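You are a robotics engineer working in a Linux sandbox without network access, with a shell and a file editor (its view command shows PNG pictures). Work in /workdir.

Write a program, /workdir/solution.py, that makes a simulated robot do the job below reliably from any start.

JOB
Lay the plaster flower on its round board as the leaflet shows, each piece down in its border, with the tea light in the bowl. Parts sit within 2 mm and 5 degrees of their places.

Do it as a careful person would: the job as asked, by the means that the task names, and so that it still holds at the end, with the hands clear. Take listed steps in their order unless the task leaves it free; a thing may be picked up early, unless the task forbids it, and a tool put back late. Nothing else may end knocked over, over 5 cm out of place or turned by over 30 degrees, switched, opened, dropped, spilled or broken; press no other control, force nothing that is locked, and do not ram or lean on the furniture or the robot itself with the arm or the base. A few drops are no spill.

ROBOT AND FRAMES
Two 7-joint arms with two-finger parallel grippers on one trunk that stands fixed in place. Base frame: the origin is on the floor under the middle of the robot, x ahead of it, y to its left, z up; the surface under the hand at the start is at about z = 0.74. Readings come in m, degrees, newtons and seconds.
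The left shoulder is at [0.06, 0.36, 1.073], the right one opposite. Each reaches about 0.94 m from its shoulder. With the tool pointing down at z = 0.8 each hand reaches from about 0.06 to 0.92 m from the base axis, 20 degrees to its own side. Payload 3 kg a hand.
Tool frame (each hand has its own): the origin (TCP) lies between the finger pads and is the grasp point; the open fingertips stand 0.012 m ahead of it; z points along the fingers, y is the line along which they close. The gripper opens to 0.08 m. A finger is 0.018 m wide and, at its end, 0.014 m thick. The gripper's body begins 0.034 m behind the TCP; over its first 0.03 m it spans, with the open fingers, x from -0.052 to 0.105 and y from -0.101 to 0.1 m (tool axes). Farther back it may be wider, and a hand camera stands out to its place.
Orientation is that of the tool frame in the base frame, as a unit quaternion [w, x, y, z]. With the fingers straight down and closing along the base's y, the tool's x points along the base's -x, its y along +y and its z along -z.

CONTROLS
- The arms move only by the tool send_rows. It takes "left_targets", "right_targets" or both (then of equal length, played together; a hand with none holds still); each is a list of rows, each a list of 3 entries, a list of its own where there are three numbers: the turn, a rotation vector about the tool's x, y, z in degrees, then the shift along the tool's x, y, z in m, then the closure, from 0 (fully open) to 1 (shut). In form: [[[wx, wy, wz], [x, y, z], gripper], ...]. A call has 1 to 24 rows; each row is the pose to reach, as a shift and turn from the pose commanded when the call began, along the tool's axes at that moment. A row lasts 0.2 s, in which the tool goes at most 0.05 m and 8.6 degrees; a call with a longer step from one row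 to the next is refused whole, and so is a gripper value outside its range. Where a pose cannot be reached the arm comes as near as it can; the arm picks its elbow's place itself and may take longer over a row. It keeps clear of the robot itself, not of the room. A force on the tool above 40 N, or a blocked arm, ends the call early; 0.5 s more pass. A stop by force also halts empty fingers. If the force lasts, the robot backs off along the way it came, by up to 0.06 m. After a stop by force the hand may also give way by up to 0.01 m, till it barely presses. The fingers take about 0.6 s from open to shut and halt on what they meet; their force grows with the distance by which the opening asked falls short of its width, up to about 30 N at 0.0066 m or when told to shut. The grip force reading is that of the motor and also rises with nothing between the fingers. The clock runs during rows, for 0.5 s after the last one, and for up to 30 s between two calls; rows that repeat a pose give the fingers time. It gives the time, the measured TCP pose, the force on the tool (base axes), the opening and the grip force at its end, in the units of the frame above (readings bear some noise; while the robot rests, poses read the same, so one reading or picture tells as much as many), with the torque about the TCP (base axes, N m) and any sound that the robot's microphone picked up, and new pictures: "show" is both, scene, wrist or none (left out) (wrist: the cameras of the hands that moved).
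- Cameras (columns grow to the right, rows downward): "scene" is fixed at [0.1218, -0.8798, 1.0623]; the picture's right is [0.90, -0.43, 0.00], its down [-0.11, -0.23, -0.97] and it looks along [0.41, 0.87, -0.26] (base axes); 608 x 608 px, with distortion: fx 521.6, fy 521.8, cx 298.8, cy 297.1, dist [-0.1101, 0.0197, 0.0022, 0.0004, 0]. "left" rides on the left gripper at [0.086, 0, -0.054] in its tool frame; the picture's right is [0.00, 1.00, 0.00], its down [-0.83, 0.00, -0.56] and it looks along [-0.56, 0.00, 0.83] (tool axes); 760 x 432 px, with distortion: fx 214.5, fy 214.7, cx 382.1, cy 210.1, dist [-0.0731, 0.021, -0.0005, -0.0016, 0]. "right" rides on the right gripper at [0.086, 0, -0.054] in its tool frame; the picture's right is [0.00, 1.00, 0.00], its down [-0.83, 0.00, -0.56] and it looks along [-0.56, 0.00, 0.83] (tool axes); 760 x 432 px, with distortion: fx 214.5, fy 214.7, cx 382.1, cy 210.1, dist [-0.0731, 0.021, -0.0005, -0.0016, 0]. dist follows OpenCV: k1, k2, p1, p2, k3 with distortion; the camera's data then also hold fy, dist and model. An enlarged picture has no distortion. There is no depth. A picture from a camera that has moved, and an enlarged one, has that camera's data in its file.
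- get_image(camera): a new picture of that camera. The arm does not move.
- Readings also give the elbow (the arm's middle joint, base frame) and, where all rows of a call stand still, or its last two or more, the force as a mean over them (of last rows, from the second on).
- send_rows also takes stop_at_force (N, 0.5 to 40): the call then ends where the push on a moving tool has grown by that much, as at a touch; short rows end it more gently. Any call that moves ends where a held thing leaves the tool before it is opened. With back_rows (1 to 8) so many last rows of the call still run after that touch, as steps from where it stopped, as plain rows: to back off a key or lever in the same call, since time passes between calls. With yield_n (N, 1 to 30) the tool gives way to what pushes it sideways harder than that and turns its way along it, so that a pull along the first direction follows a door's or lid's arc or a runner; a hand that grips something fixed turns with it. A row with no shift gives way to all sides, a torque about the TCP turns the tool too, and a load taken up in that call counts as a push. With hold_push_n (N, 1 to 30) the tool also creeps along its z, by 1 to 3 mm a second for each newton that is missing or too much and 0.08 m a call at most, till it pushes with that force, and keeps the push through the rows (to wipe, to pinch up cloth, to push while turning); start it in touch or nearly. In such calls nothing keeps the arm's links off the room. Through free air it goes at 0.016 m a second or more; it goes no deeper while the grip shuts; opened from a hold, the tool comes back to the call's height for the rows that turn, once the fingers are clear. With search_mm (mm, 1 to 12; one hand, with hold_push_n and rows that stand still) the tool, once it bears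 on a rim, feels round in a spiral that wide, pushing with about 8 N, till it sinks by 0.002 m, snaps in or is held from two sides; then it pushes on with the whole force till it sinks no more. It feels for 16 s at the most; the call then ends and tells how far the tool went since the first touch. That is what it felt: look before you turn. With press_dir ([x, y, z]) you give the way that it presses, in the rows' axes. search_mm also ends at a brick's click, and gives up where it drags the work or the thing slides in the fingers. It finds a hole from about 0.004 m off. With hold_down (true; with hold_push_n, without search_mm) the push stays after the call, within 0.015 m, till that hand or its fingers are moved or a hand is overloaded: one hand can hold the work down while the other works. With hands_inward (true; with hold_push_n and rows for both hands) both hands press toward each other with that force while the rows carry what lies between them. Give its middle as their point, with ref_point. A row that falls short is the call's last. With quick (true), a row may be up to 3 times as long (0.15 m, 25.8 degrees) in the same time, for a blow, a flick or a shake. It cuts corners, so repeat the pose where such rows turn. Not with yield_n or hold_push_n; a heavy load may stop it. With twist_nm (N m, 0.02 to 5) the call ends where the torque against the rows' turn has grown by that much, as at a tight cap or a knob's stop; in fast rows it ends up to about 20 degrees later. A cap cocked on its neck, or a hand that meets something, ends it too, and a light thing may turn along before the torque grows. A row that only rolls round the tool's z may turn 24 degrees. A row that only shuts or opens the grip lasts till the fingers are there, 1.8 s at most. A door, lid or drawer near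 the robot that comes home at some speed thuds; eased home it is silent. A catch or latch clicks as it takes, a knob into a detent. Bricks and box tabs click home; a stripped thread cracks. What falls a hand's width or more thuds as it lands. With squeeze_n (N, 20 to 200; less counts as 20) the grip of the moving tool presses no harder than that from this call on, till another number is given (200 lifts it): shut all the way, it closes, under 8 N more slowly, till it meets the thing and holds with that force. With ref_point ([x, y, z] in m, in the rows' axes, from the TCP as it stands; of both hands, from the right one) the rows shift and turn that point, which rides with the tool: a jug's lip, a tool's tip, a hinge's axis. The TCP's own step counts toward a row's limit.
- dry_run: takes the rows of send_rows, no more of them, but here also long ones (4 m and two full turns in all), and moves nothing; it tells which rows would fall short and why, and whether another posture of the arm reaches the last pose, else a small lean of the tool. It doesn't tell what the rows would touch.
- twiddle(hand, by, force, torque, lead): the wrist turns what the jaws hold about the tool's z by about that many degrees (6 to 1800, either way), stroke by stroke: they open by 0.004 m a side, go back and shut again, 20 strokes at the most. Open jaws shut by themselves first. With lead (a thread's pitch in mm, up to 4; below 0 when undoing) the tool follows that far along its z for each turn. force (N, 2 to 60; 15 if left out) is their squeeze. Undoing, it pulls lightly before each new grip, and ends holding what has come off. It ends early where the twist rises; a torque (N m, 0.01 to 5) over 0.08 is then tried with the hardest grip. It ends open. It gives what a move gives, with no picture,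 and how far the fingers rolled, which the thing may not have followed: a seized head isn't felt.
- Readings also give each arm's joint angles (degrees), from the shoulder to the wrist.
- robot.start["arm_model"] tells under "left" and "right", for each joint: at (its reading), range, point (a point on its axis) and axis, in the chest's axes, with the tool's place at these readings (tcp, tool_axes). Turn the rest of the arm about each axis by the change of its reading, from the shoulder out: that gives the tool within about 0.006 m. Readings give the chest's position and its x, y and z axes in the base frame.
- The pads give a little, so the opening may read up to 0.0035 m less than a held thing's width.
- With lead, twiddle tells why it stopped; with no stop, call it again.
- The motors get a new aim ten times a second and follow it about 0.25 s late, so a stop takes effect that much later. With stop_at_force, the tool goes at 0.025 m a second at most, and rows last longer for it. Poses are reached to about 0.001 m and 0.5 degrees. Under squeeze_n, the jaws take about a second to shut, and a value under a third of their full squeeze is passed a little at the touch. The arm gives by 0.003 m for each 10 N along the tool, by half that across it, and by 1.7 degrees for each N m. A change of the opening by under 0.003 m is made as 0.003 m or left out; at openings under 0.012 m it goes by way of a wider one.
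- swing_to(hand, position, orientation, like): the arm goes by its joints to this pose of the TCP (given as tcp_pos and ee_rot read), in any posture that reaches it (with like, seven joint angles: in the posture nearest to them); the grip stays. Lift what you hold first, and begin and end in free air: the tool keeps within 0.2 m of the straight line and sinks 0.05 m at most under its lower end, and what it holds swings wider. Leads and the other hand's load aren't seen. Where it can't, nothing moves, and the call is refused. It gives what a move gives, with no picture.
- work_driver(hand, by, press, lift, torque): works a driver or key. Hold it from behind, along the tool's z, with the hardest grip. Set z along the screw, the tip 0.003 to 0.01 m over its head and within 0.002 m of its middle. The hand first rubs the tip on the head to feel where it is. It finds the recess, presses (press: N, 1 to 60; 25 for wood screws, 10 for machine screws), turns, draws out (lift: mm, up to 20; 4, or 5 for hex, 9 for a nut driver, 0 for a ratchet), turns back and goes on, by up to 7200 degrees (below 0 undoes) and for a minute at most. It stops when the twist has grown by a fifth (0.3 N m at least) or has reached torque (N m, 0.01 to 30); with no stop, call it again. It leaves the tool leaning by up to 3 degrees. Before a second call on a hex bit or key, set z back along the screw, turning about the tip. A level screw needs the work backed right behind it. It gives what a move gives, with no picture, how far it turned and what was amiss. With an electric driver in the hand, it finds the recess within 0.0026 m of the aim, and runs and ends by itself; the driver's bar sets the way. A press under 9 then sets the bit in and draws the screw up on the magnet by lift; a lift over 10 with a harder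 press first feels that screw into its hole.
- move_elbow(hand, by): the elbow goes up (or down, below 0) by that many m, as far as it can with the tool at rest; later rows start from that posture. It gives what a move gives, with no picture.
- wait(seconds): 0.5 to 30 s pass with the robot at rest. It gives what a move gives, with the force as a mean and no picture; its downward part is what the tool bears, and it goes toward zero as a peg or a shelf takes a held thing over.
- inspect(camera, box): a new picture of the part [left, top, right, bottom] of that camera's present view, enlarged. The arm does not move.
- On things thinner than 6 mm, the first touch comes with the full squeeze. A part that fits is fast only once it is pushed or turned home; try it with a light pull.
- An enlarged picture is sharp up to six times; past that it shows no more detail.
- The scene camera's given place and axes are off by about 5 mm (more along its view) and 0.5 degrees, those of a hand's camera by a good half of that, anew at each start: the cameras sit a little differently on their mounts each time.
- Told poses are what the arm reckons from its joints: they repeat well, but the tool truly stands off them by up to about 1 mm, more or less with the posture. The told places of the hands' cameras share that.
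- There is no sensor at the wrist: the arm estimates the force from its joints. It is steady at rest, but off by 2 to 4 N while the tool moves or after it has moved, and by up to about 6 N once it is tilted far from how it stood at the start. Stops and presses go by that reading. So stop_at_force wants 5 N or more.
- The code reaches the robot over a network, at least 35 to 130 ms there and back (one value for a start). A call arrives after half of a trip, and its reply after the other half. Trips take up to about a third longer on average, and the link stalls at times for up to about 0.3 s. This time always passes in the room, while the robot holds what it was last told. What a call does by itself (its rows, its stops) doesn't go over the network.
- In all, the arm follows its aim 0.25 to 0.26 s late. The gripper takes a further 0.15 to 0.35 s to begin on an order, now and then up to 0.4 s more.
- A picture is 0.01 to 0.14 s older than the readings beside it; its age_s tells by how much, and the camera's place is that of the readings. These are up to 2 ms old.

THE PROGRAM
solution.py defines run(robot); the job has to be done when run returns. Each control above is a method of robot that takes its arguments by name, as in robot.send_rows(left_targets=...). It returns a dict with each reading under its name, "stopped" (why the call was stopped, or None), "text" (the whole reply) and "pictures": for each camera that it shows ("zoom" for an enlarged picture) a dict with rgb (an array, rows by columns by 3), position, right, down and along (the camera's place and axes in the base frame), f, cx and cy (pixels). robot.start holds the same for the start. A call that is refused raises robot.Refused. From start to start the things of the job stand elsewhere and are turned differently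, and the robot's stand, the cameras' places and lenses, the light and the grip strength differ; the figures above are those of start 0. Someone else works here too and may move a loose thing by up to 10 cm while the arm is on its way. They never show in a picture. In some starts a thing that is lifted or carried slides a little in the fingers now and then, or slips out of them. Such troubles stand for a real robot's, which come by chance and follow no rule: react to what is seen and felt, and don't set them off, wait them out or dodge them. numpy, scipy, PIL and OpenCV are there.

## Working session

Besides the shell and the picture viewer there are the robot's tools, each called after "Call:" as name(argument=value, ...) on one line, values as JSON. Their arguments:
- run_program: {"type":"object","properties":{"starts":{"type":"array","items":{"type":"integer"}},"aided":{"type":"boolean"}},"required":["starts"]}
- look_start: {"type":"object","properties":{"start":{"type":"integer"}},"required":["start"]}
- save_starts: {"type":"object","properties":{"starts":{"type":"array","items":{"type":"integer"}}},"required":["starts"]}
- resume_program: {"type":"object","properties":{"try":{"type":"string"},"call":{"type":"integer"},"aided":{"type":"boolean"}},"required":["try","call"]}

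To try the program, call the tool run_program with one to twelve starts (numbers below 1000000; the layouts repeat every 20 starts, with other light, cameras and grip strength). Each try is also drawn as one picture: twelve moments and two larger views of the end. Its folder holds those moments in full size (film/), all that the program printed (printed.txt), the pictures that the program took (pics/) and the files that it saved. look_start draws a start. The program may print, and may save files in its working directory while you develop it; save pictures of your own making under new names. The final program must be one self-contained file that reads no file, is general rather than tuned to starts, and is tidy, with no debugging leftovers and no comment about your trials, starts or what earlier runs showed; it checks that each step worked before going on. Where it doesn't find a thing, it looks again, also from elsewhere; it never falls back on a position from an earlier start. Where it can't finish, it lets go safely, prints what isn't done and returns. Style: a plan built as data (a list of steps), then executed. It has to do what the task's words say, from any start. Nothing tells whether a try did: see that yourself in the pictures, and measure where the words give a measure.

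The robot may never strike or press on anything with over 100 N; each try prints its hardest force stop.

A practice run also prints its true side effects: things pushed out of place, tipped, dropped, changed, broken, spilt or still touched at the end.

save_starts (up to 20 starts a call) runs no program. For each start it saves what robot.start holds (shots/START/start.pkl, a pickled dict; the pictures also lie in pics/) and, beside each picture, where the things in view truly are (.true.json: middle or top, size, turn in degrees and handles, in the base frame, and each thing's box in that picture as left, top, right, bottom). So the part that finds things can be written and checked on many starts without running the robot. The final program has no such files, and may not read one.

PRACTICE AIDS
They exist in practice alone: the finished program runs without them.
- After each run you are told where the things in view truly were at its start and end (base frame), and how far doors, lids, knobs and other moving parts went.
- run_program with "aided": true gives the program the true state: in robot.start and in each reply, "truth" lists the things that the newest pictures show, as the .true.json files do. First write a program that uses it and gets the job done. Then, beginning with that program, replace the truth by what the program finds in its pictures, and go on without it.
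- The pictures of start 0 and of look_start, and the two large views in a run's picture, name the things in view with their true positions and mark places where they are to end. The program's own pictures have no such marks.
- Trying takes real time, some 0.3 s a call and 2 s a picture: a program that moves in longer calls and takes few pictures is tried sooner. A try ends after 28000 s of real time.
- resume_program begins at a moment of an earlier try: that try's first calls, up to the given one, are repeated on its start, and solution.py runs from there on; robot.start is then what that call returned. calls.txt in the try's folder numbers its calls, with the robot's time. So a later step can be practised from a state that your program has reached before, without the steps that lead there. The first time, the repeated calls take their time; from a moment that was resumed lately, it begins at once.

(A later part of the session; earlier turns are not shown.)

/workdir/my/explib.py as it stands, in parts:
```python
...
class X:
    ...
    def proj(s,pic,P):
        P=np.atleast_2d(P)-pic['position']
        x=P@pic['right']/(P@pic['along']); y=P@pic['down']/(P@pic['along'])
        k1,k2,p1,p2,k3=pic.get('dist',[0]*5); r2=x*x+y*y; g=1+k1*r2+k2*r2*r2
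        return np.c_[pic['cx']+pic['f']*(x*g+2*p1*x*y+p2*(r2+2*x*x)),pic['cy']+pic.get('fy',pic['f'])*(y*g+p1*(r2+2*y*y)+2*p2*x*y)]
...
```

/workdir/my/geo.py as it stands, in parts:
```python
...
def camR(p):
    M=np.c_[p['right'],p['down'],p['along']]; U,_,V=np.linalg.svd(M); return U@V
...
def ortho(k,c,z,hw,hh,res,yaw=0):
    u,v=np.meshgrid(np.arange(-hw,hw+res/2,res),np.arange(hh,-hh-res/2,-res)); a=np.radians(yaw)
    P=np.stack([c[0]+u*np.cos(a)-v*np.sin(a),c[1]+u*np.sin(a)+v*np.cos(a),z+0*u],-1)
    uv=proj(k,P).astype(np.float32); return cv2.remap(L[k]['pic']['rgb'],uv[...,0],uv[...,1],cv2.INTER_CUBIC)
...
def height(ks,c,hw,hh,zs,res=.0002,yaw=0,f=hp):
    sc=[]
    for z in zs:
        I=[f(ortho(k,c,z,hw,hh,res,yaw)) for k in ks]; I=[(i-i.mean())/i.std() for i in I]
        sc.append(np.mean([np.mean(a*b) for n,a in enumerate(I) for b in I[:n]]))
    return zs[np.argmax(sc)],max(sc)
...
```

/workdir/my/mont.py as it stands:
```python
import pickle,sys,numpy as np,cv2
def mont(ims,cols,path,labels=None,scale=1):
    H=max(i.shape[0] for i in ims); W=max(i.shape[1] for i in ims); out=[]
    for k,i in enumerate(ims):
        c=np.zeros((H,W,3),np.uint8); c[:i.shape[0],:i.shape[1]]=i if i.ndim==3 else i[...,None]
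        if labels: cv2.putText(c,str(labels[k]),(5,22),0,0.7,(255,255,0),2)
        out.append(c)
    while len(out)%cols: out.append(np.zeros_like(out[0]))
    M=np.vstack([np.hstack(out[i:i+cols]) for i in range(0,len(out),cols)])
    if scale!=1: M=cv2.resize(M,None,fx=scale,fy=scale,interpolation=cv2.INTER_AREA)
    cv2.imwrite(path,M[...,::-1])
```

```bash
cd /workdir/my; cat > g2.py <<'E'
from geo import *
def contour(k,c,z,yaw,hw,hh,fn,res=.00005):
    I=ortho(k,c,z,hw,hh,res,yaw); m=fn(I.astype(np.float32)).astype(np.uint8)
    cs,_=cv2.findContours(m,cv2.RETR_LIST,cv2.CHAIN_APPROX_NONE); cs=sorted(cs,key=cv2.contourArea,reverse=True)
    return I,[np.c_[q[:,0,0]*res-hw,hh-q[:,0,1]*res]*1000 for q in cs]
def axis(C):
    m=cv2.moments(C.astype(np.float32)); return np.array([m['m10'],m['m01']])/m['m00'],np.degrees(.5*np.arctan2(2*m['mu11'],m['mu20']-m['mu02']))
np.set_printoptions(precision=2,suppress=True,linewidth=200)
ims=[]
for k,c,yaw in [(16,[.424,-.295],-168),(17,[.424,-.295],-168),(18,[.424,-.295],-168),(20,[.484,-.379],-82),(21,[.484,-.379],-82)]:
    c=np.array(c); wh=lambda I:I[...,2]>150
    wh=lambda I:(I[...,2]>150)&(I[...,0]>150)&(I.sum(2)>520)
    for it in range(2):
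        I,C=contour(k,c,.7588,yaw,.04,.025,wh); ce,a=axis(C[0]); c=c+Rot.from_euler('z',yaw,degrees=True).apply([*ce/1000,0])[:2]; yaw+=a
    print(k,c*1000,yaw)
    for q in C[:2]: print(cv2.approxPolyDP(q.astype(np.float32),.18,True)[:,0].tolist().__repr__() and cv2.approxPolyDP(q.astype(np.float32),.18,True)[:,0].T)
    print('mirror',[ (axis(q)[0],np.ptp(q,axis=0)) for q in C[2:4] if len(q)>50])
    if k in(16,20):
        for z in (.756,):
            I2,C=contour(k,c,z,yaw,.04,.025,lambda I:(I.max(2)-I[...,2]>40)|(I.sum(2)>600)); print('sil',z); print(cv2.approxPolyDP(C[0].astype(np.float32),.2,True)[:,0].T)
    ims.append(I[::3,::3])
by=X[6]; Bc=X[4:6]
for k,ang,r in [(12,90,.076),(14,-90,.076),(10,180,.11),(8,0,0)]:
    a=np.radians(by+ang); c=Bc+r*np.array([np.cos(a),np.sin(a)])
    I=ortho(k,c,X[3]+.007,.04,.025,.00015,by+ang); ims.append(I)
    I2,C=contour(k,c,X[3]+.007,by+ang,.045,.032,lambda I:(I[...,0]-I[...,2]>75)&(I[...,1]>120))
    print('slot',k)
    for q in C[:2]: print(cv2.approxPolyDP(q.astype(np.float32),.3,True)[:,0].T if r else np.ptp(q,axis=0))
mont(ims,3,'a.png')
gold=lambda i:((i[...,0].astype(float)-i[...,2]>100)&(i[...,1]>150))*1.
print('ring',height([8,9],Bc,.03,.03,np.arange(.75,.765,.0001),f=gold))
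a=np.radians(by+90);print('border',height([12,13],Bc+.076*np.array([np.cos(a),np.sin(a)]),.03,.04,np.arange(.75,.765,.0001),f=gold))
E
python3 g2.py
```

```text
16 [ 419.56 -295.14] -168.08177323168138
[[ 19.65  15.85  10.4    3.75  -4.25 -13.7  -23.35 -23.35 -13.5   -3.7    3.95  10.2   15.8   19.6 ]
 [  2.7    8.45  11.9   13.25  11.85   7.95   2.05  -2.    -8.1  -12.   -13.25 -12.    -8.5   -2.9 ]]
[[ 17.1   17.05  13.85   8.9    3.7   -3.2   -9.5  -12.5  -19.75 -19.75 -11.2   -2.95   3.4    9.    13.6 ]
 [  2.    -2.5   -7.25 -10.4  -11.45 -10.3   -7.75  -6.3   -1.75   1.65   6.9   10.25  11.3   10.25   7.35]]
mirror [(array([ 2.12, -3.32]), array([2.6, 0.5])), (array([ 5.17, -0.01]), array([0.25, 1.55]))]
sil 0.756
[[ 26.95  21.9   13.85   4.65  -6.3  -20.4  -34.1  -34.25 -33.8  -18.85  -6.25   5.05  13.75  21.95  24.3 ]
 [  4.5   12.1   17.15  19.    17.2   11.45   3.05  -2.85  -3.4  -12.25 -17.35 -19.1  -17.3  -12.1   -8.45]]
17 [ 419.55 -295.28] -167.93051728006193
[[ 19.7   19.25  15.6   10.3    3.6   -3.75 -13.55 -23.35 -23.4  -13.8   -3.95   4.15   9.8   15.8   16.65  17.15  17.9   19.6 ]
 [  2.25   3.45   8.6   11.95  13.2   12.     8.05   2.15  -1.9   -7.9  -11.95 -13.25 -12.1   -8.55  -7.45  -6.2   -5.6   -2.9 ]]
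[[ 16.95  16.9   13.65   8.8    3.55  -3.1  -11.3  -19.95 -19.8  -11.65  -2.95   3.15   8.8   13.75]
 [  2.25  -2.55  -7.35 -10.35 -11.4  -10.35  -7.    -1.65   1.8    6.75  10.3   11.3   10.3    7.1 ]]
mirror [(array([1.37, 0.07]), array([7.1, 6.4])), (array([-20.31,   8.9 ]), array([26.95, 14.  ]))]
18 [ 419.56 -294.84] -167.96253677005186
[[ 19.7   15.5   10.4    3.6   -4.05 -13.5  -23.35 -23.4  -14.   -13.6  -13.05 -10.4  -10.    -7.5   -5.85  -5.6   -5.7   -5.25  -4.55  -4.45  -1.15  -2.25   1.1    1.25  -0.35  -0.15   3.9    4.15
    4.55   4.5    5.1    5.15   5.9    5.55   6.     7.45   7.4    7.75   8.3    8.95   8.8   10.25  10.5   11.2   11.15  12.8   15.8   19.6 ]
 [  2.65   8.75  11.95  13.25  11.95   8.1    2.1   -2.    -7.9   -7.85  -8.35  -9.3   -9.7  -10.45 -11.35 -11.3  -11.1  -11.45 -11.5  -11.95 -12.4  -12.4  -13.   -12.85 -12.55 -12.4  -13.25 -13.
  -13.15 -12.95 -13.2  -12.9  -13.05 -12.85 -12.65 -12.65 -12.4  -12.55 -12.2  -12.4  -12.2  -12.05 -11.65 -11.45 -11.25 -10.55  -8.65  -3.05]]
[[ 17.2   17.15  13.8    9.05   3.8   -3.2  -10.45 -19.7  -19.65 -11.3   -2.9    3.45   9.1   13.65  17.  ]
 [  1.9   -2.35  -7.25 -10.2  -11.25 -10.1   -7.15  -1.5    1.85   6.95  10.35  11.45  10.35   7.5    2.7 ]]
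mirror [(array([2.  , 0.66]), array([9.55, 9.55])), (array([-9.48, 12.24]), array([47.5, 14.4]))]
20 [ 482.9  -378.68] -82.17708628639646
[[-16.05 -16.05  -8.4   -0.2    8.4   16.1   16.05   8.75   0.15  -8.35]
 [  2.1   -2.1   -8.05 -10.1   -8.05  -2.     2.15   7.8   10.15   8.05]]
[[-13.8   -7.35  -0.1    7.3   13.75  13.75   7.15  -0.05  -7.25 -13.75]
 [  1.7    6.8    8.65   6.75   1.7   -1.6   -6.85  -8.65  -6.9   -1.8 ]]
mirror [(array([-3.12, -1.1 ]), array([0.85, 2.35])), (array([-0.65, -3.25]), array([1.45, 0.4 ]))]
sil 0.756
[[-22.85 -22.7  -12.15   0.    12.    22.85  22.85  13.5   11.55   0.1  -12.1 ]
 [  2.75  -3.   -11.25 -14.35 -11.3   -2.8    2.95  10.25  11.55  14.35  11.35]]
21 [ 482.79 -378.69] -82.21646270759057
[[  0.15  -8.75 -15.9  -16.05  -8.5   -0.05   8.1   16.    16.05   8.4 ]
 [ 10.15   7.85   2.3   -2.2   -8.1  -10.2   -8.2   -2.2    2.15   8.1 ]]
[[-13.75  -7.2    0.1    7.1   13.7   13.75   7.15  -0.2   -7.15 -13.75]
 [  2.     7.05   8.85   7.1    2.05  -1.55  -6.7   -8.45  -6.75  -1.6 ]]
mirror [(array([0.1, 0.5]), array([6.35, 6.65])), (array([15.64,  6.38]), array([10.25,  7.6 ]))]
slot 12
[[ 28.95  22.05  13.35   3.3   -8.9  -19.1  -18.75 -19.85 -19.2  -24.3  -33.15 -33.3  -34.2  -33.8  -37.05 -37.25 -39.15 -39.45 -39.45 -38.85 -23.25 -11.6  -12.4   -8.9    3.4   13.25  22.55  28.95]
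 [  5.05  15.    20.45  22.45  20.5   16.45  16.95  16.45  16.35  14.1    8.65   9.1    8.45   8.3    6.85   6.2    5.     5.3   -5.35  -5.2  -14.7  -19.5  -19.4  -20.6  -22.4  -20.45 -14.6   -5.  ]]
[[ 27.15  27.1   21.35  12.6    3.05  -8.2  -21.35 -37.25 -37.25 -22.45  -8.35   3.    12.5   21.05]
 [  4.3   -4.45 -13.05 -18.7  -20.6  -18.75 -13.4   -3.9    3.9   12.95  18.7   20.6   18.75  13.45]]
slot 14
[[ 28.8   23.15  22.75  18.9   17.1   16.4   14.6   14.35  12.85  10.4    8.65   7.55   6.35   6.35   3.25  -0.2   -1.55  -2.4   -9.05 -23.   -38.95 -39.3  -39.3  -23.5   -8.85   3.05  13.25  20.45
   19.85  21.75  21.8   22.55  22.95  24.2   24.6   25.55  25.8   26.95  26.5   28.8 ]
 [  4.75  13.25  14.7   16.75  18.4   18.35  20.    19.65  20.55  20.9   21.75  21.55  22.2   21.7   22.4   21.9   22.15  21.45  20.45  14.75   5.15   4.35  -5.   -14.65 -20.6  -22.5  -20.45 -16.
  -16.6  -15.1  -15.55 -15.05 -13.7  -12.65 -11.2  -10.65  -9.45  -8.4   -8.6   -5.1 ]]
[[ 26.85  26.85  21.    12.35   3.15  -8.35 -21.3  -37.55 -37.55 -23.55  -8.35   2.7   12.25  20.8 ]
 [  4.35  -4.4  -13.25 -18.7  -20.55 -18.75 -13.55  -3.85   3.8   12.4   18.7   20.5   18.65  13.35]]
slot 10
[[  0.05  -0.3   -1.9   -4.3   -5.05  -4.9   -7.    -7.9   -9.65 -13.6  -14.8  -13.95 -14.2  -15.6  -17.25 -19.05 -19.2  -19.75 -20.3  -22.   -22.2  -22.4  -23.15 -23.4  -23.45 -24.   -25.   -26.75
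  -26.1  -13.4    0.15   6.65   6.     8.65   9.15   7.5   13.55  25.35  24.65  21.45  20.45  19.85  18.2   18.2   16.75  17.5   13.8    8.4    8.5    5.55   6.2    3.35]
 [ 18.5   17.95  17.45  17.45  17.15  16.75  16.25  16.55  15.55  15.1   14.1   14.45  14.05  13.55  11.6   10.65  10.15  10.3    9.3    8.     8.4    7.7    7.1    7.5    6.95   7.05   5.65   4.55
   -5.   -14.8  -18.25 -16.6  -17.   -16.5  -16.25 -16.35 -14.85  -5.75   6.7    9.2    9.3   10.4   11.65  11.25  12.3   12.05  15.05  16.    16.4   17.05  16.55  17.15]]
[[  0.05  12.7   24.1   24.6   24.6   12.65   0.3  -12.55 -24.45 -24.4  -12.6 ]
 [ 16.    12.9    4.15   3.1   -3.75 -13.1  -16.15 -13.05  -3.75   3.65  12.8 ]]
slot 8
[54.4  54.55]
[47.75 46.7 ]
ring (np.float64(0.7581999999999991), np.float64(0.7882069376898863))
border (np.float64(0.7581999999999991), np.float64(0.8053442366030974))
```

View /workdir/my/a.png

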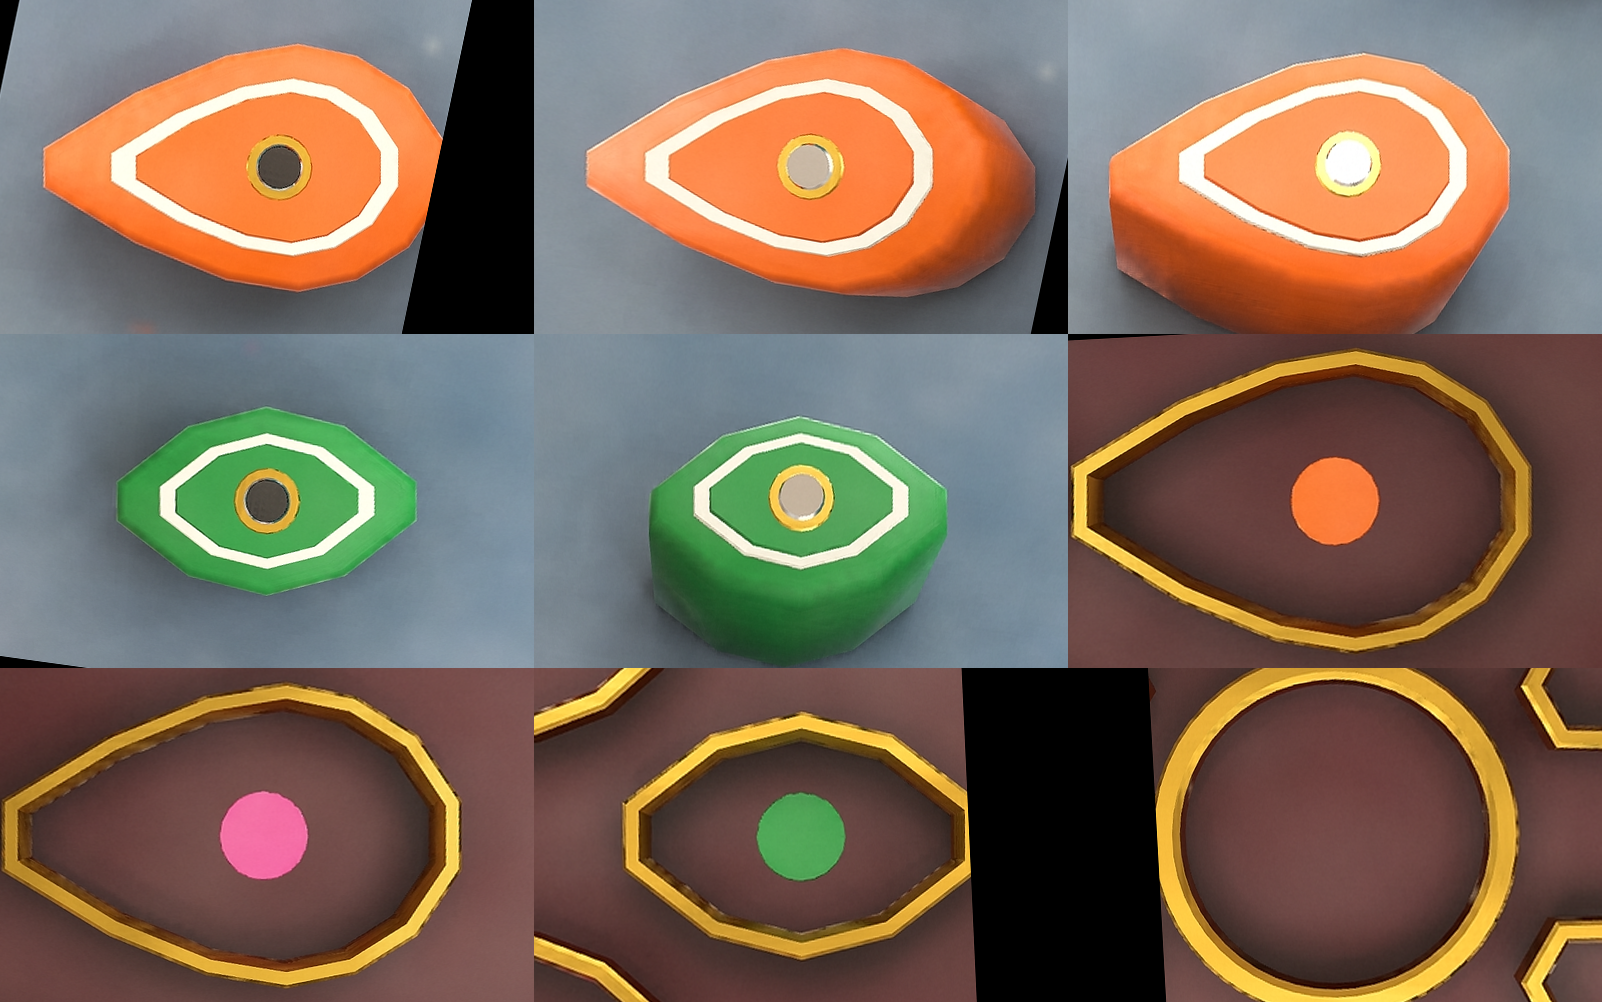

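```bash
cd /workdir/my; cat > truth.py <<'E'
import json,pickle,numpy as np
def truth(s):
    T={}
    for c in ('scene','left','right'):
        for t in json.load(open(f'/workdir/shots/{s}/pics/000_{c}.true.json'))['things']: T[(t['name'],tuple(t['centre']))]=t
    return list(T.values())
def start(s): return pickle.load(open(f'/workdir/shots/{s}/start.pkl','rb'))
E
cat > r.py <<'E'
from truth import *
from scipy.spatial.transform import Rotation as Rot
np.set_printoptions(precision=4,suppress=True,linewidth=200)
def mount(rd,h,p):
    q=rd[h+'_ee_rot']; R=Rot.from_quat([*q[1:],q[0]]).as_matrix()
    return R.T@(p['position']-rd[h+'_tcp_pos']),R.T@p['along'],R.T@p['right']
L=pickle.load(open('../runs/003_start0/log.pkl','rb'))
for k in (0,2,4,5,9,16,18,29,33,41): print(k,*mount(L[k]['last'],L[k]['cam'],L[k]['pic']))
for s in range(4):
    d=start(s)
    for h in ('left','right'): print(s,h,*mount(d,h,d['pictures'][h]),d['pictures'][h]['cx'],d['pictures'][h]['dist'])
S={'left':np.array([.06,.36]),'right':np.array([.06,-.36])}
for s in range(20):
    T=truth(s); b=T[0]; c=np.array(b['centre'][:2]); y=b['yaw']+90
    out=[]
    for name,h,r,a0 in (('pink','left',.076,30),('orange','right',.076,90),('green','right',.11,60),('yellow','left',.11,0)):
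        d=[np.linalg.norm(c+r*np.array([np.cos(np.radians(y+a0+120*i)),np.sin(np.radians(y+a0+120*i))])-S[h]) for i in range(3)]
        e=[np.linalg.norm(np.array(t['centre'][:2])-S[h]) for t in T if t['name'].startswith(name)]
        out.append(f'{name} slot {max(d):.3f} pc {min(e):.2f}-{max(e):.3f}')
    out+=[f"{t['name']} {np.linalg.norm(np.array(t['centre'][:2])-S[h]):.3f} {np.linalg.norm(c-S[h]):.3f}" for t in T for n,h in (('lamp','left'),('tea','right')) if t['name'].startswith(n)]
    print(s,' | '.join(out))
E
python3 r.py
```

```text
0 [ 0.0873 -0.0012 -0.0536] [-0.5619  0.      0.8272] [-0.001   1.     -0.0008]
2 [ 0.088  -0.0001 -0.0535] [-0.5622  0.0015  0.827 ] [-0.0005  1.     -0.0022]
4 [ 0.0849 -0.0012 -0.0533] [-0.5625 -0.0013  0.8269] [-0.0008  1.      0.0011]
5 [ 0.0843 -0.0001 -0.0532] [-0.5627 -0.0015  0.8266] [-0.0018  1.      0.0006]
9 [ 0.0873 -0.0012 -0.0537] [-0.5623 -0.0016  0.8269] [-0.0023  1.      0.0003]
16 [ 0.0874 -0.0014 -0.0534] [-0.562  -0.0002  0.8271] [-0.0006  1.     -0.0001]
18 [ 0.0848 -0.0014 -0.0536] [-0.5611 -0.0019  0.8277] [-0.0007  1.      0.0019]
29 [ 0.0861  0.0001 -0.0536] [-0.562   0.0002  0.8272] [-0.0013  1.     -0.001 ]
33 [ 0.0864  0.0002 -0.0535] [-0.5625 -0.0008  0.8268] [-0.0029  1.     -0.0009]
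41 [ 0.0866  0.0003 -0.0538] [-0.5625 -0.0001  0.8268] [-0.0018  1.     -0.0013]
0 left [ 0.0868  0.0001 -0.0535] [-0.5627 -0.0007  0.8267] [-0.0007  1.      0.0005] 382.1 [-0.0731  0.021  -0.0005 -0.0016  0.    ]
0 right [ 0.0874 -0.0014 -0.0537] [-0.5621 -0.0005  0.827 ] [-0.0012  1.     -0.0003] 382.1 [-0.0731  0.021  -0.0005 -0.0016  0.    ]
1 left [ 0.0862  0.0002 -0.0538] [-0.5621 -0.0008  0.827 ] [-0.001   1.      0.0003] 382.1 [-0.0731  0.021  -0.0005 -0.0016  0.    ]
1 right [ 0.0858 -0.0018 -0.0534] [-0.5622  0.0007  0.827 ] [ 0.0003  1.     -0.0006] 382.1 [-0.0731  0.021  -0.0005 -0.0016  0.    ]
2 left [ 0.0863  0.     -0.0536] [-0.5632  0.0004  0.8263] [0.001  1.     0.0001] 382.1 [-0.0731  0.021  -0.0005 -0.0016  0.    ]
2 right [ 0.0876 -0.0014 -0.0534] [-0.5629 -0.0002  0.8265] [0.0002 1.     0.0003] 382.1 [-0.0731  0.021  -0.0005 -0.0016  0.    ]
3 left [ 0.0863 -0.0001 -0.0535] [-0.563  -0.0014  0.8265] [-0.0012  1.      0.0009] 382.1 [-0.0731  0.021  -0.0005 -0.0016  0.    ]
3 right [ 0.0864 -0.0019 -0.0533] [-0.5628 -0.0005  0.8266] [-0.0002  1.      0.0004] 382.1 [-0.0731  0.021  -0.0005 -0.0016  0.    ]
0 pink slot 0.657 pc 0.42-0.625 | orange slot 0.641 pc 0.33-0.632 | green slot 0.695 pc 0.35-0.601 | yellow slot 0.703 pc 0.33-0.549 | lamp bowl 0.658 0.611 | tea light 0.525 0.591
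1 pink slot 0.601 pc 0.25-0.375 | orange slot 0.520 pc 0.37-0.563 | green slot 0.572 pc 0.30-0.449 | yellow slot 0.620 pc 0.29-0.444 | lamp bowl 0.455 0.542 | tea light 0.374 0.466
2 pink slot 0.558 pc 0.20-0.415 | orange slot 0.609 pc 0.27-0.585 | green slot 0.610 pc 0.38-0.485 | yellow slot 0.584 pc 0.30-0.540 | lamp bowl 0.393 0.482 | tea light 0.523 0.539
3 pink slot 0.637 pc 0.32-0.515 | orange slot 0.714 pc 0.47-0.647 | green slot 0.721 pc 0.39-0.676 | yellow slot 0.655 pc 0.35-0.543 | lamp bowl 0.647 0.561 | tea light 0.563 0.641
4 pink slot 0.537 pc 0.27-0.409 | orange slot 0.604 pc 0.39-0.542 | green slot 0.653 pc 0.31-0.408 | yellow slot 0.574 pc 0.25-0.507 | lamp bowl 0.275 0.485 | tea light 0.289 0.545
5 pink slot 0.697 pc 0.43-0.534 | orange slot 0.610 pc 0.41-0.578 | green slot 0.666 pc 0.46-0.652 | yellow slot 0.729 pc 0.33-0.521 | lamp bowl 0.589 0.644 | tea light 0.321 0.568
6 pink slot 0.670 pc 0.37-0.594 | orange slot 0.518 pc 0.34-0.455 | green slot 0.573 pc 0.27-0.621 | yellow slot 0.691 pc 0.44-0.621 | lamp bowl 0.328 0.612 | tea light 0.548 0.471
7 pink slot 0.839 pc 0.50-0.611 | orange slot 0.796 pc 0.46-0.716 | green slot 0.795 pc 0.66-0.744 | yellow slot 0.835 pc 0.47-0.807 | lamp bowl 0.642 0.771 | tea light 0.836 0.726
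8 pink slot 0.673 pc 0.31-0.499 | orange slot 0.604 pc 0.34-0.558 | green slot 0.659 pc 0.34-0.487 | yellow slot 0.706 pc 0.45-0.535 | lamp bowl 0.543 0.620 | tea light 0.666 0.559
9 pink slot 0.661 pc 0.25-0.439 | orange slot 0.491 pc 0.38-0.420 | green slot 0.547 pc 0.22-0.479 | yellow slot 0.666 pc 0.31-0.524 | lamp bowl 0.483 0.597 | tea light 0.303 0.448
10 pink slot 0.540 pc 0.22-0.391 | orange slot 0.594 pc 0.28-0.455 | green slot 0.644 pc 0.24-0.496 | yellow slot 0.571 pc 0.46-0.588 | lamp bowl 0.445 0.486 | tea light 0.376 0.537
11 pink slot 0.534 pc 0.38-0.530 | orange slot 0.678 pc 0.37-0.680 | green slot 0.727 pc 0.34-0.636 | yellow slot 0.586 pc 0.32-0.603 | lamp bowl 0.534 0.490 | tea light 0.595 0.620
12 pink slot 0.740 pc 0.44-0.605 | orange slot 0.536 pc 0.30-0.670 | green slot 0.580 pc 0.41-0.653 | yellow slot 0.755 pc 0.54-0.699 | lamp bowl 0.430 0.680 | tea light 0.418 0.488
13 pink slot 0.628 pc 0.32-0.523 | orange slot 0.534 pc 0.28-0.665 | green slot 0.575 pc 0.26-0.510 | yellow slot 0.682 pc 0.27-0.416 | lamp bowl 0.648 0.580 | tea light 0.332 0.465
14 pink slot 0.547 pc 0.31-0.545 | orange slot 0.630 pc 0.33-0.582 | green slot 0.680 pc 0.48-0.586 | yellow slot 0.590 pc 0.31-0.535 | lamp bowl 0.261 0.498 | tea light 0.327 0.572
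15 pink slot 0.637 pc 0.32-0.460 | orange slot 0.668 pc 0.40-0.618 | green slot 0.672 pc 0.31-0.673 | yellow slot 0.642 pc 0.34-0.638 | lamp bowl 0.494 0.564 | tea light 0.492 0.604
16 pink slot 0.763 pc 0.42-0.651 | orange slot 0.717 pc 0.48-0.674 | green slot 0.759 pc 0.61-0.745 | yellow slot 0.808 pc 0.44-0.503 | lamp bowl 0.765 0.698 | tea light 0.737 0.649
17 pink slot 0.706 pc 0.48-0.702 | orange slot 0.760 pc 0.42-0.571 | green slot 0.814 pc 0.40-0.816 | yellow slot 0.762 pc 0.49-0.744 | lamp bowl 0.625 0.662 | tea light 0.642 0.712
18 pink slot 0.678 pc 0.36-0.631 | orange slot 0.534 pc 0.32-0.425 | green slot 0.589 pc 0.25-0.416 | yellow slot 0.698 pc 0.35-0.638 | lamp bowl 0.428 0.620 | tea light 0.649 0.490
19 pink slot 0.668 pc 0.49-0.635 | orange slot 0.494 pc 0.31-0.617 | green slot 0.549 pc 0.34-0.508 | yellow slot 0.677 pc 0.35-0.443 | lamp bowl 0.643 0.606 | tea light 0.267 0.450
```

```bash
cd /workdir/my; df -h /workdir | tail -1; cat > g3.py <<'E'
from geo import *
import json
np.set_printoptions(precision=4,suppress=True,linewidth=200)
p=json.load(open('../runs/002_start0/pics/001_zoom.json')); p={k:np.array(v) for k,v in p.items()}
q=json.load(open('../runs/002_start0/pics/009_zoom.json')); q={k:np.array(v) for k,v in q.items()}
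def ray(p,u,v): return camR(p)@np.array([(u-p['cx'])/p['f'],(v-p['cy'])/p['f'],1])
def at(p,u,v,z): d=ray(p,u,v); return p['position']+d*(z-p['position'][2])/d[2]
Rl=Rot.from_euler('z',-3,degrees=True).inv(); c=np.array([.845,.037,0])
for n,u,v,z in [('br',320,540,.74),('bl',0,380,.742),('foot',568,504,.74),('tr',559,77,1.005),('tl',170,52,1.005)]: print(n,Rl.apply(at(p,u,v,z)-c))
def tri(a,b):
    (o1,d1),(o2,d2)=a,b; t=np.linalg.lstsq(np.c_[d1,-d2],o2-o1,rcond=None)[0]; return (o1+d1*t[0]+o2+d2*t[1])/2
print(Rl.apply(tri((p['position'],ray(p,559,77)),(q['position'],ray(q,211,276)))-c),Rl.apply(tri((p['position'],ray(p,170,52)),(q['position'],ray(q,646,277)))-c))
# bowl: free camera offset, ring radius
gold=lambda i:((i[...,0].astype(float)-i[...,2]>20))*1.
print('bowl',height([29,30,31],[.713,.443],.035,.035,np.arange(.75,.775,.0001),f=lambda i:cv2.GaussianBlur(gold(i),(0,0),3)))
ims=[]
for k in (29,30,31):
    for z in (.762,.752,.74): ims.append(ortho(k,[.713,.443],z,.04,.04,.0002))
for k in (24,25):
    ims.append(ortho(k,[.579,-.2915],.7575,.04,.04,.0002))
ims.append(ortho(25,[.579,-.2915],.7406,.04,.04,.0002))
mont(ims,4,'a.png')
E
python3 g3.py
```

```text
/dev/vda        252G  1.6G   80G   2% /
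br [-0.0784 -0.2141  0.74  ]
bl [-0.0773  0.2101  0.742 ]
foot [ 0.1115 -0.218   0.74  ]
tr [ 0.1169 -0.1672  1.005 ]
tl [0.0969 0.2465 1.005 ]
[ 0.0651 -0.2194  1.006 ] [0.0759 0.2146 1.0078]
bowl (np.float64(0.7613999999999987), np.float64(0.9412061742597301))
```

View /workdir/runs/003_start0/pics/033_zoom.png

```text
The path /workdir/runs/003_start0/pics/033_zoom.png does not exist. Please provide a valid path.
```

View /workdir/my/a.png

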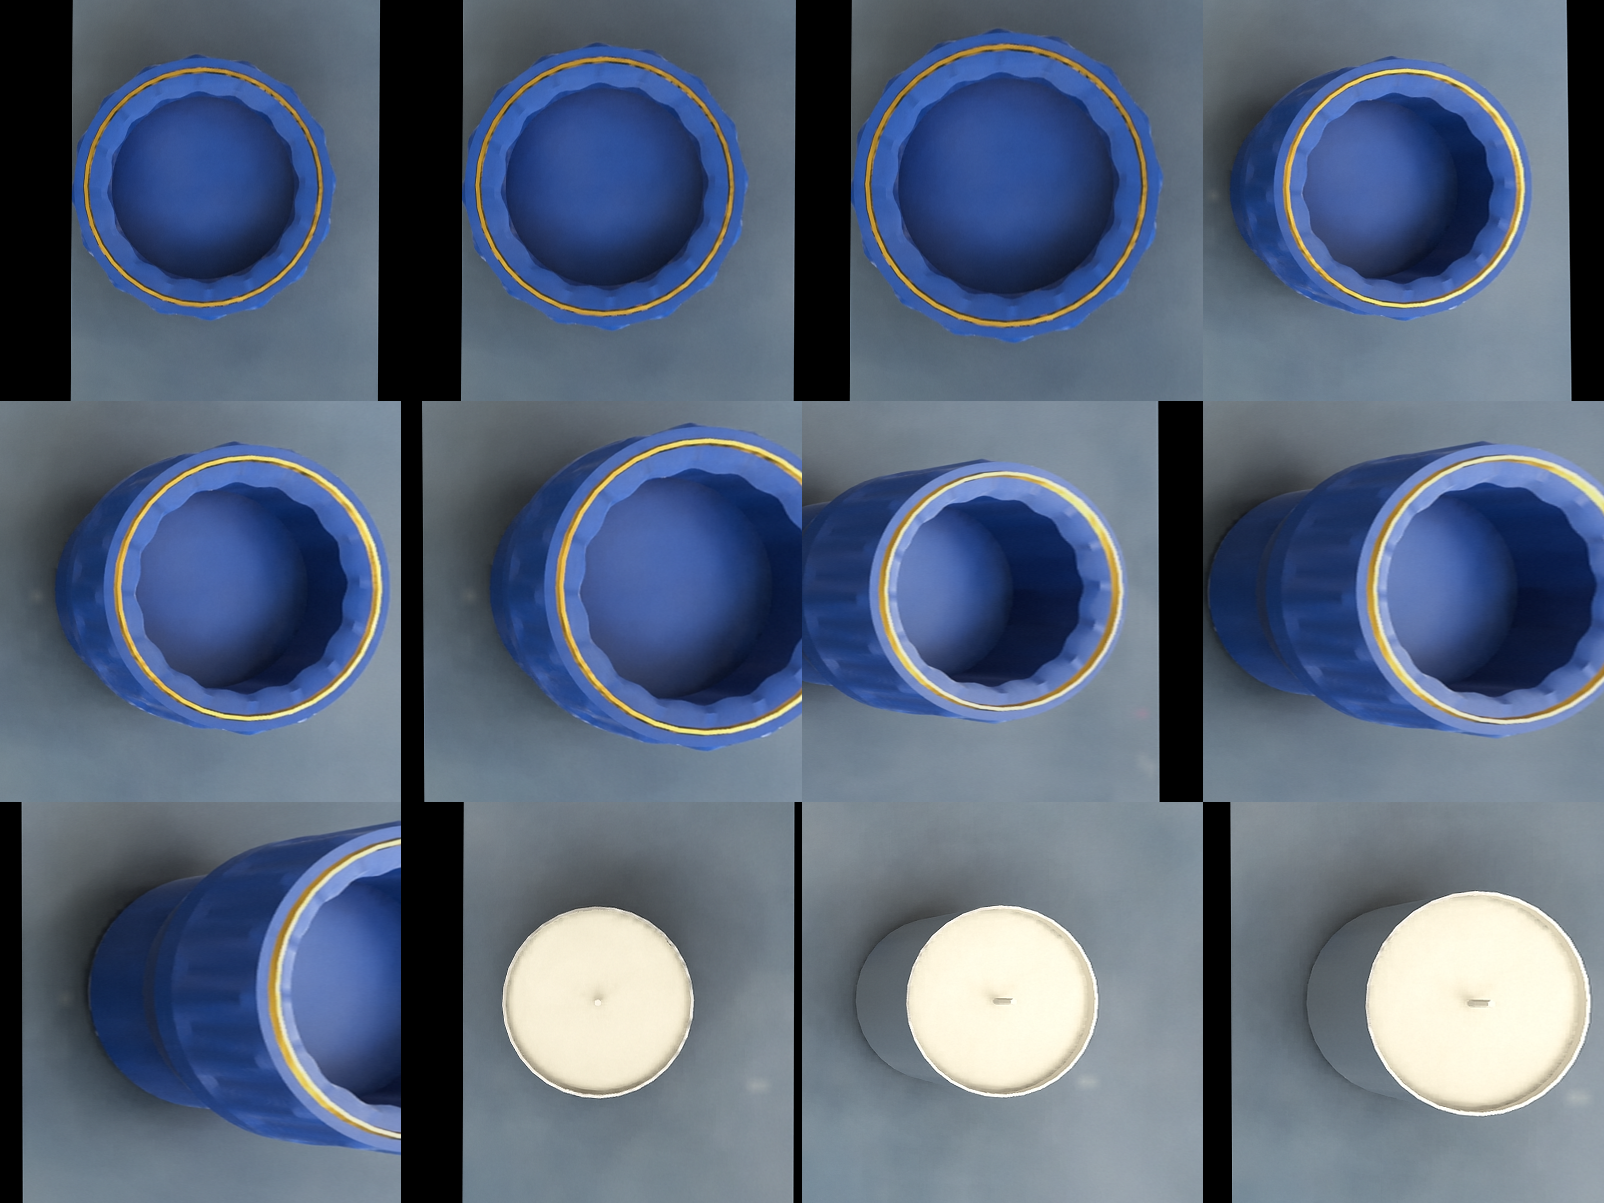

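```bash
cd /workdir/my; cat > col.py <<'E'
from truth import *
from mont import *
from explib import X
from collections import defaultdict
S=defaultdict(list); ims=[]
def samp(p,P):
    uv=X.proj(None,p,P).astype(np.float32); ok=(uv[:,0]>3)&(uv[:,0]<756)&(uv[:,1]>3)&(uv[:,1]<262)
    return cv2.remap(p['rgb'],uv[None,:,0],uv[None,:,1],1)[0][ok]
for s in range(20):
    d=start(s); T=truth(s)
    for h in ('left','right'):
        p=d['pictures'][h]
        for t in T:
            c=np.array(t['centre']); n=t['name'].split()[0]
            if n=='leaflet': continue
            if np.linalg.norm(c[:2]-p['position'][:2])>.42: continue
            a=np.linspace(0,6.28,40); 
            for nm,r,z in {'flower':[('board',.135,.752),('table',.165,.74)]}.get(n,[(n,.012,.752)]):
                v=samp(p,np.c_[c[0]+r*np.cos(a),c[1]+r*np.sin(a),z+0*a])
                if len(v)>20: S[nm].append(np.median(v,0))
    if s in (0,3,7,13,16,17): 
        for h in ('left','right'): ims.append(d['pictures'][h]['rgb'])
for k,v in S.items():
    v=np.array(v,np.float32); hsv=cv2.cvtColor(v[None]/255,cv2.COLOR_RGB2HSV)[0]
    if k in('board','pink'): hsv[:,0]=(hsv[:,0]+180)%360-180
    print(k,len(v),'rgb',np.median(v,0),'H',np.percentile(hsv[:,0],[0,5,50,95,100]).round(),'S',np.percentile(hsv[:,1],[0,5,50,95,100]).round(2),'V',np.percentile(hsv[:,2],[0,5,50,95,100]).round(2))
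mont(ims,4,'a.png',scale=.6)
E
python3 col.py
```

```text
board 33 rgb [76.5 55.  51.5] H [-3. -1.  4. 12. 15.] S [0.25 0.26 0.35 0.46 0.51] V [0.25 0.26 0.3  0.37 0.38]
table 33 rgb [76.5 86.  98. ] H [206. 207. 213. 229. 240.] S [0.09 0.11 0.24 0.29 0.3 ] V [0.32 0.33 0.38 0.46 0.5 ]
pink 43 rgb [185.5  93.  128.5] H [-29. -27. -23. -14. -12.] S [0.36 0.38 0.49 0.6  0.61] V [0.62 0.63 0.73 0.83 0.93]
yellow 49 rgb [195. 164.  75.] H [40. 42. 44. 48. 48.] S [0.51 0.54 0.62 0.77 0.8 ] V [0.57 0.65 0.76 0.9  0.93]
lamp 17 rgb [ 30.  52. 104.] H [222. 222. 222. 224. 224.] S [0.57 0.64 0.72 0.76 0.77] V [0.31 0.33 0.41 0.46 0.48]
orange 46 rgb [228.   124.75  81.75] H [14. 16. 18. 21. 23.] S [0.47 0.51 0.65 0.76 0.79] V [0.63 0.78 0.89 0.97 0.99]
green 40 rgb [ 98.   141.25  95.25] H [ 96. 106. 123. 139. 163.] S [0.25 0.28 0.34 0.48 0.53] V [0.45 0.46 0.55 0.66 0.69]
tea 14 rgb [230.   220.   204.75] H [30. 31. 47. 77. 84.] S [0.04 0.04 0.07 0.21 0.21] V [0.78 0.81 0.9  0.99 1.  ]
```

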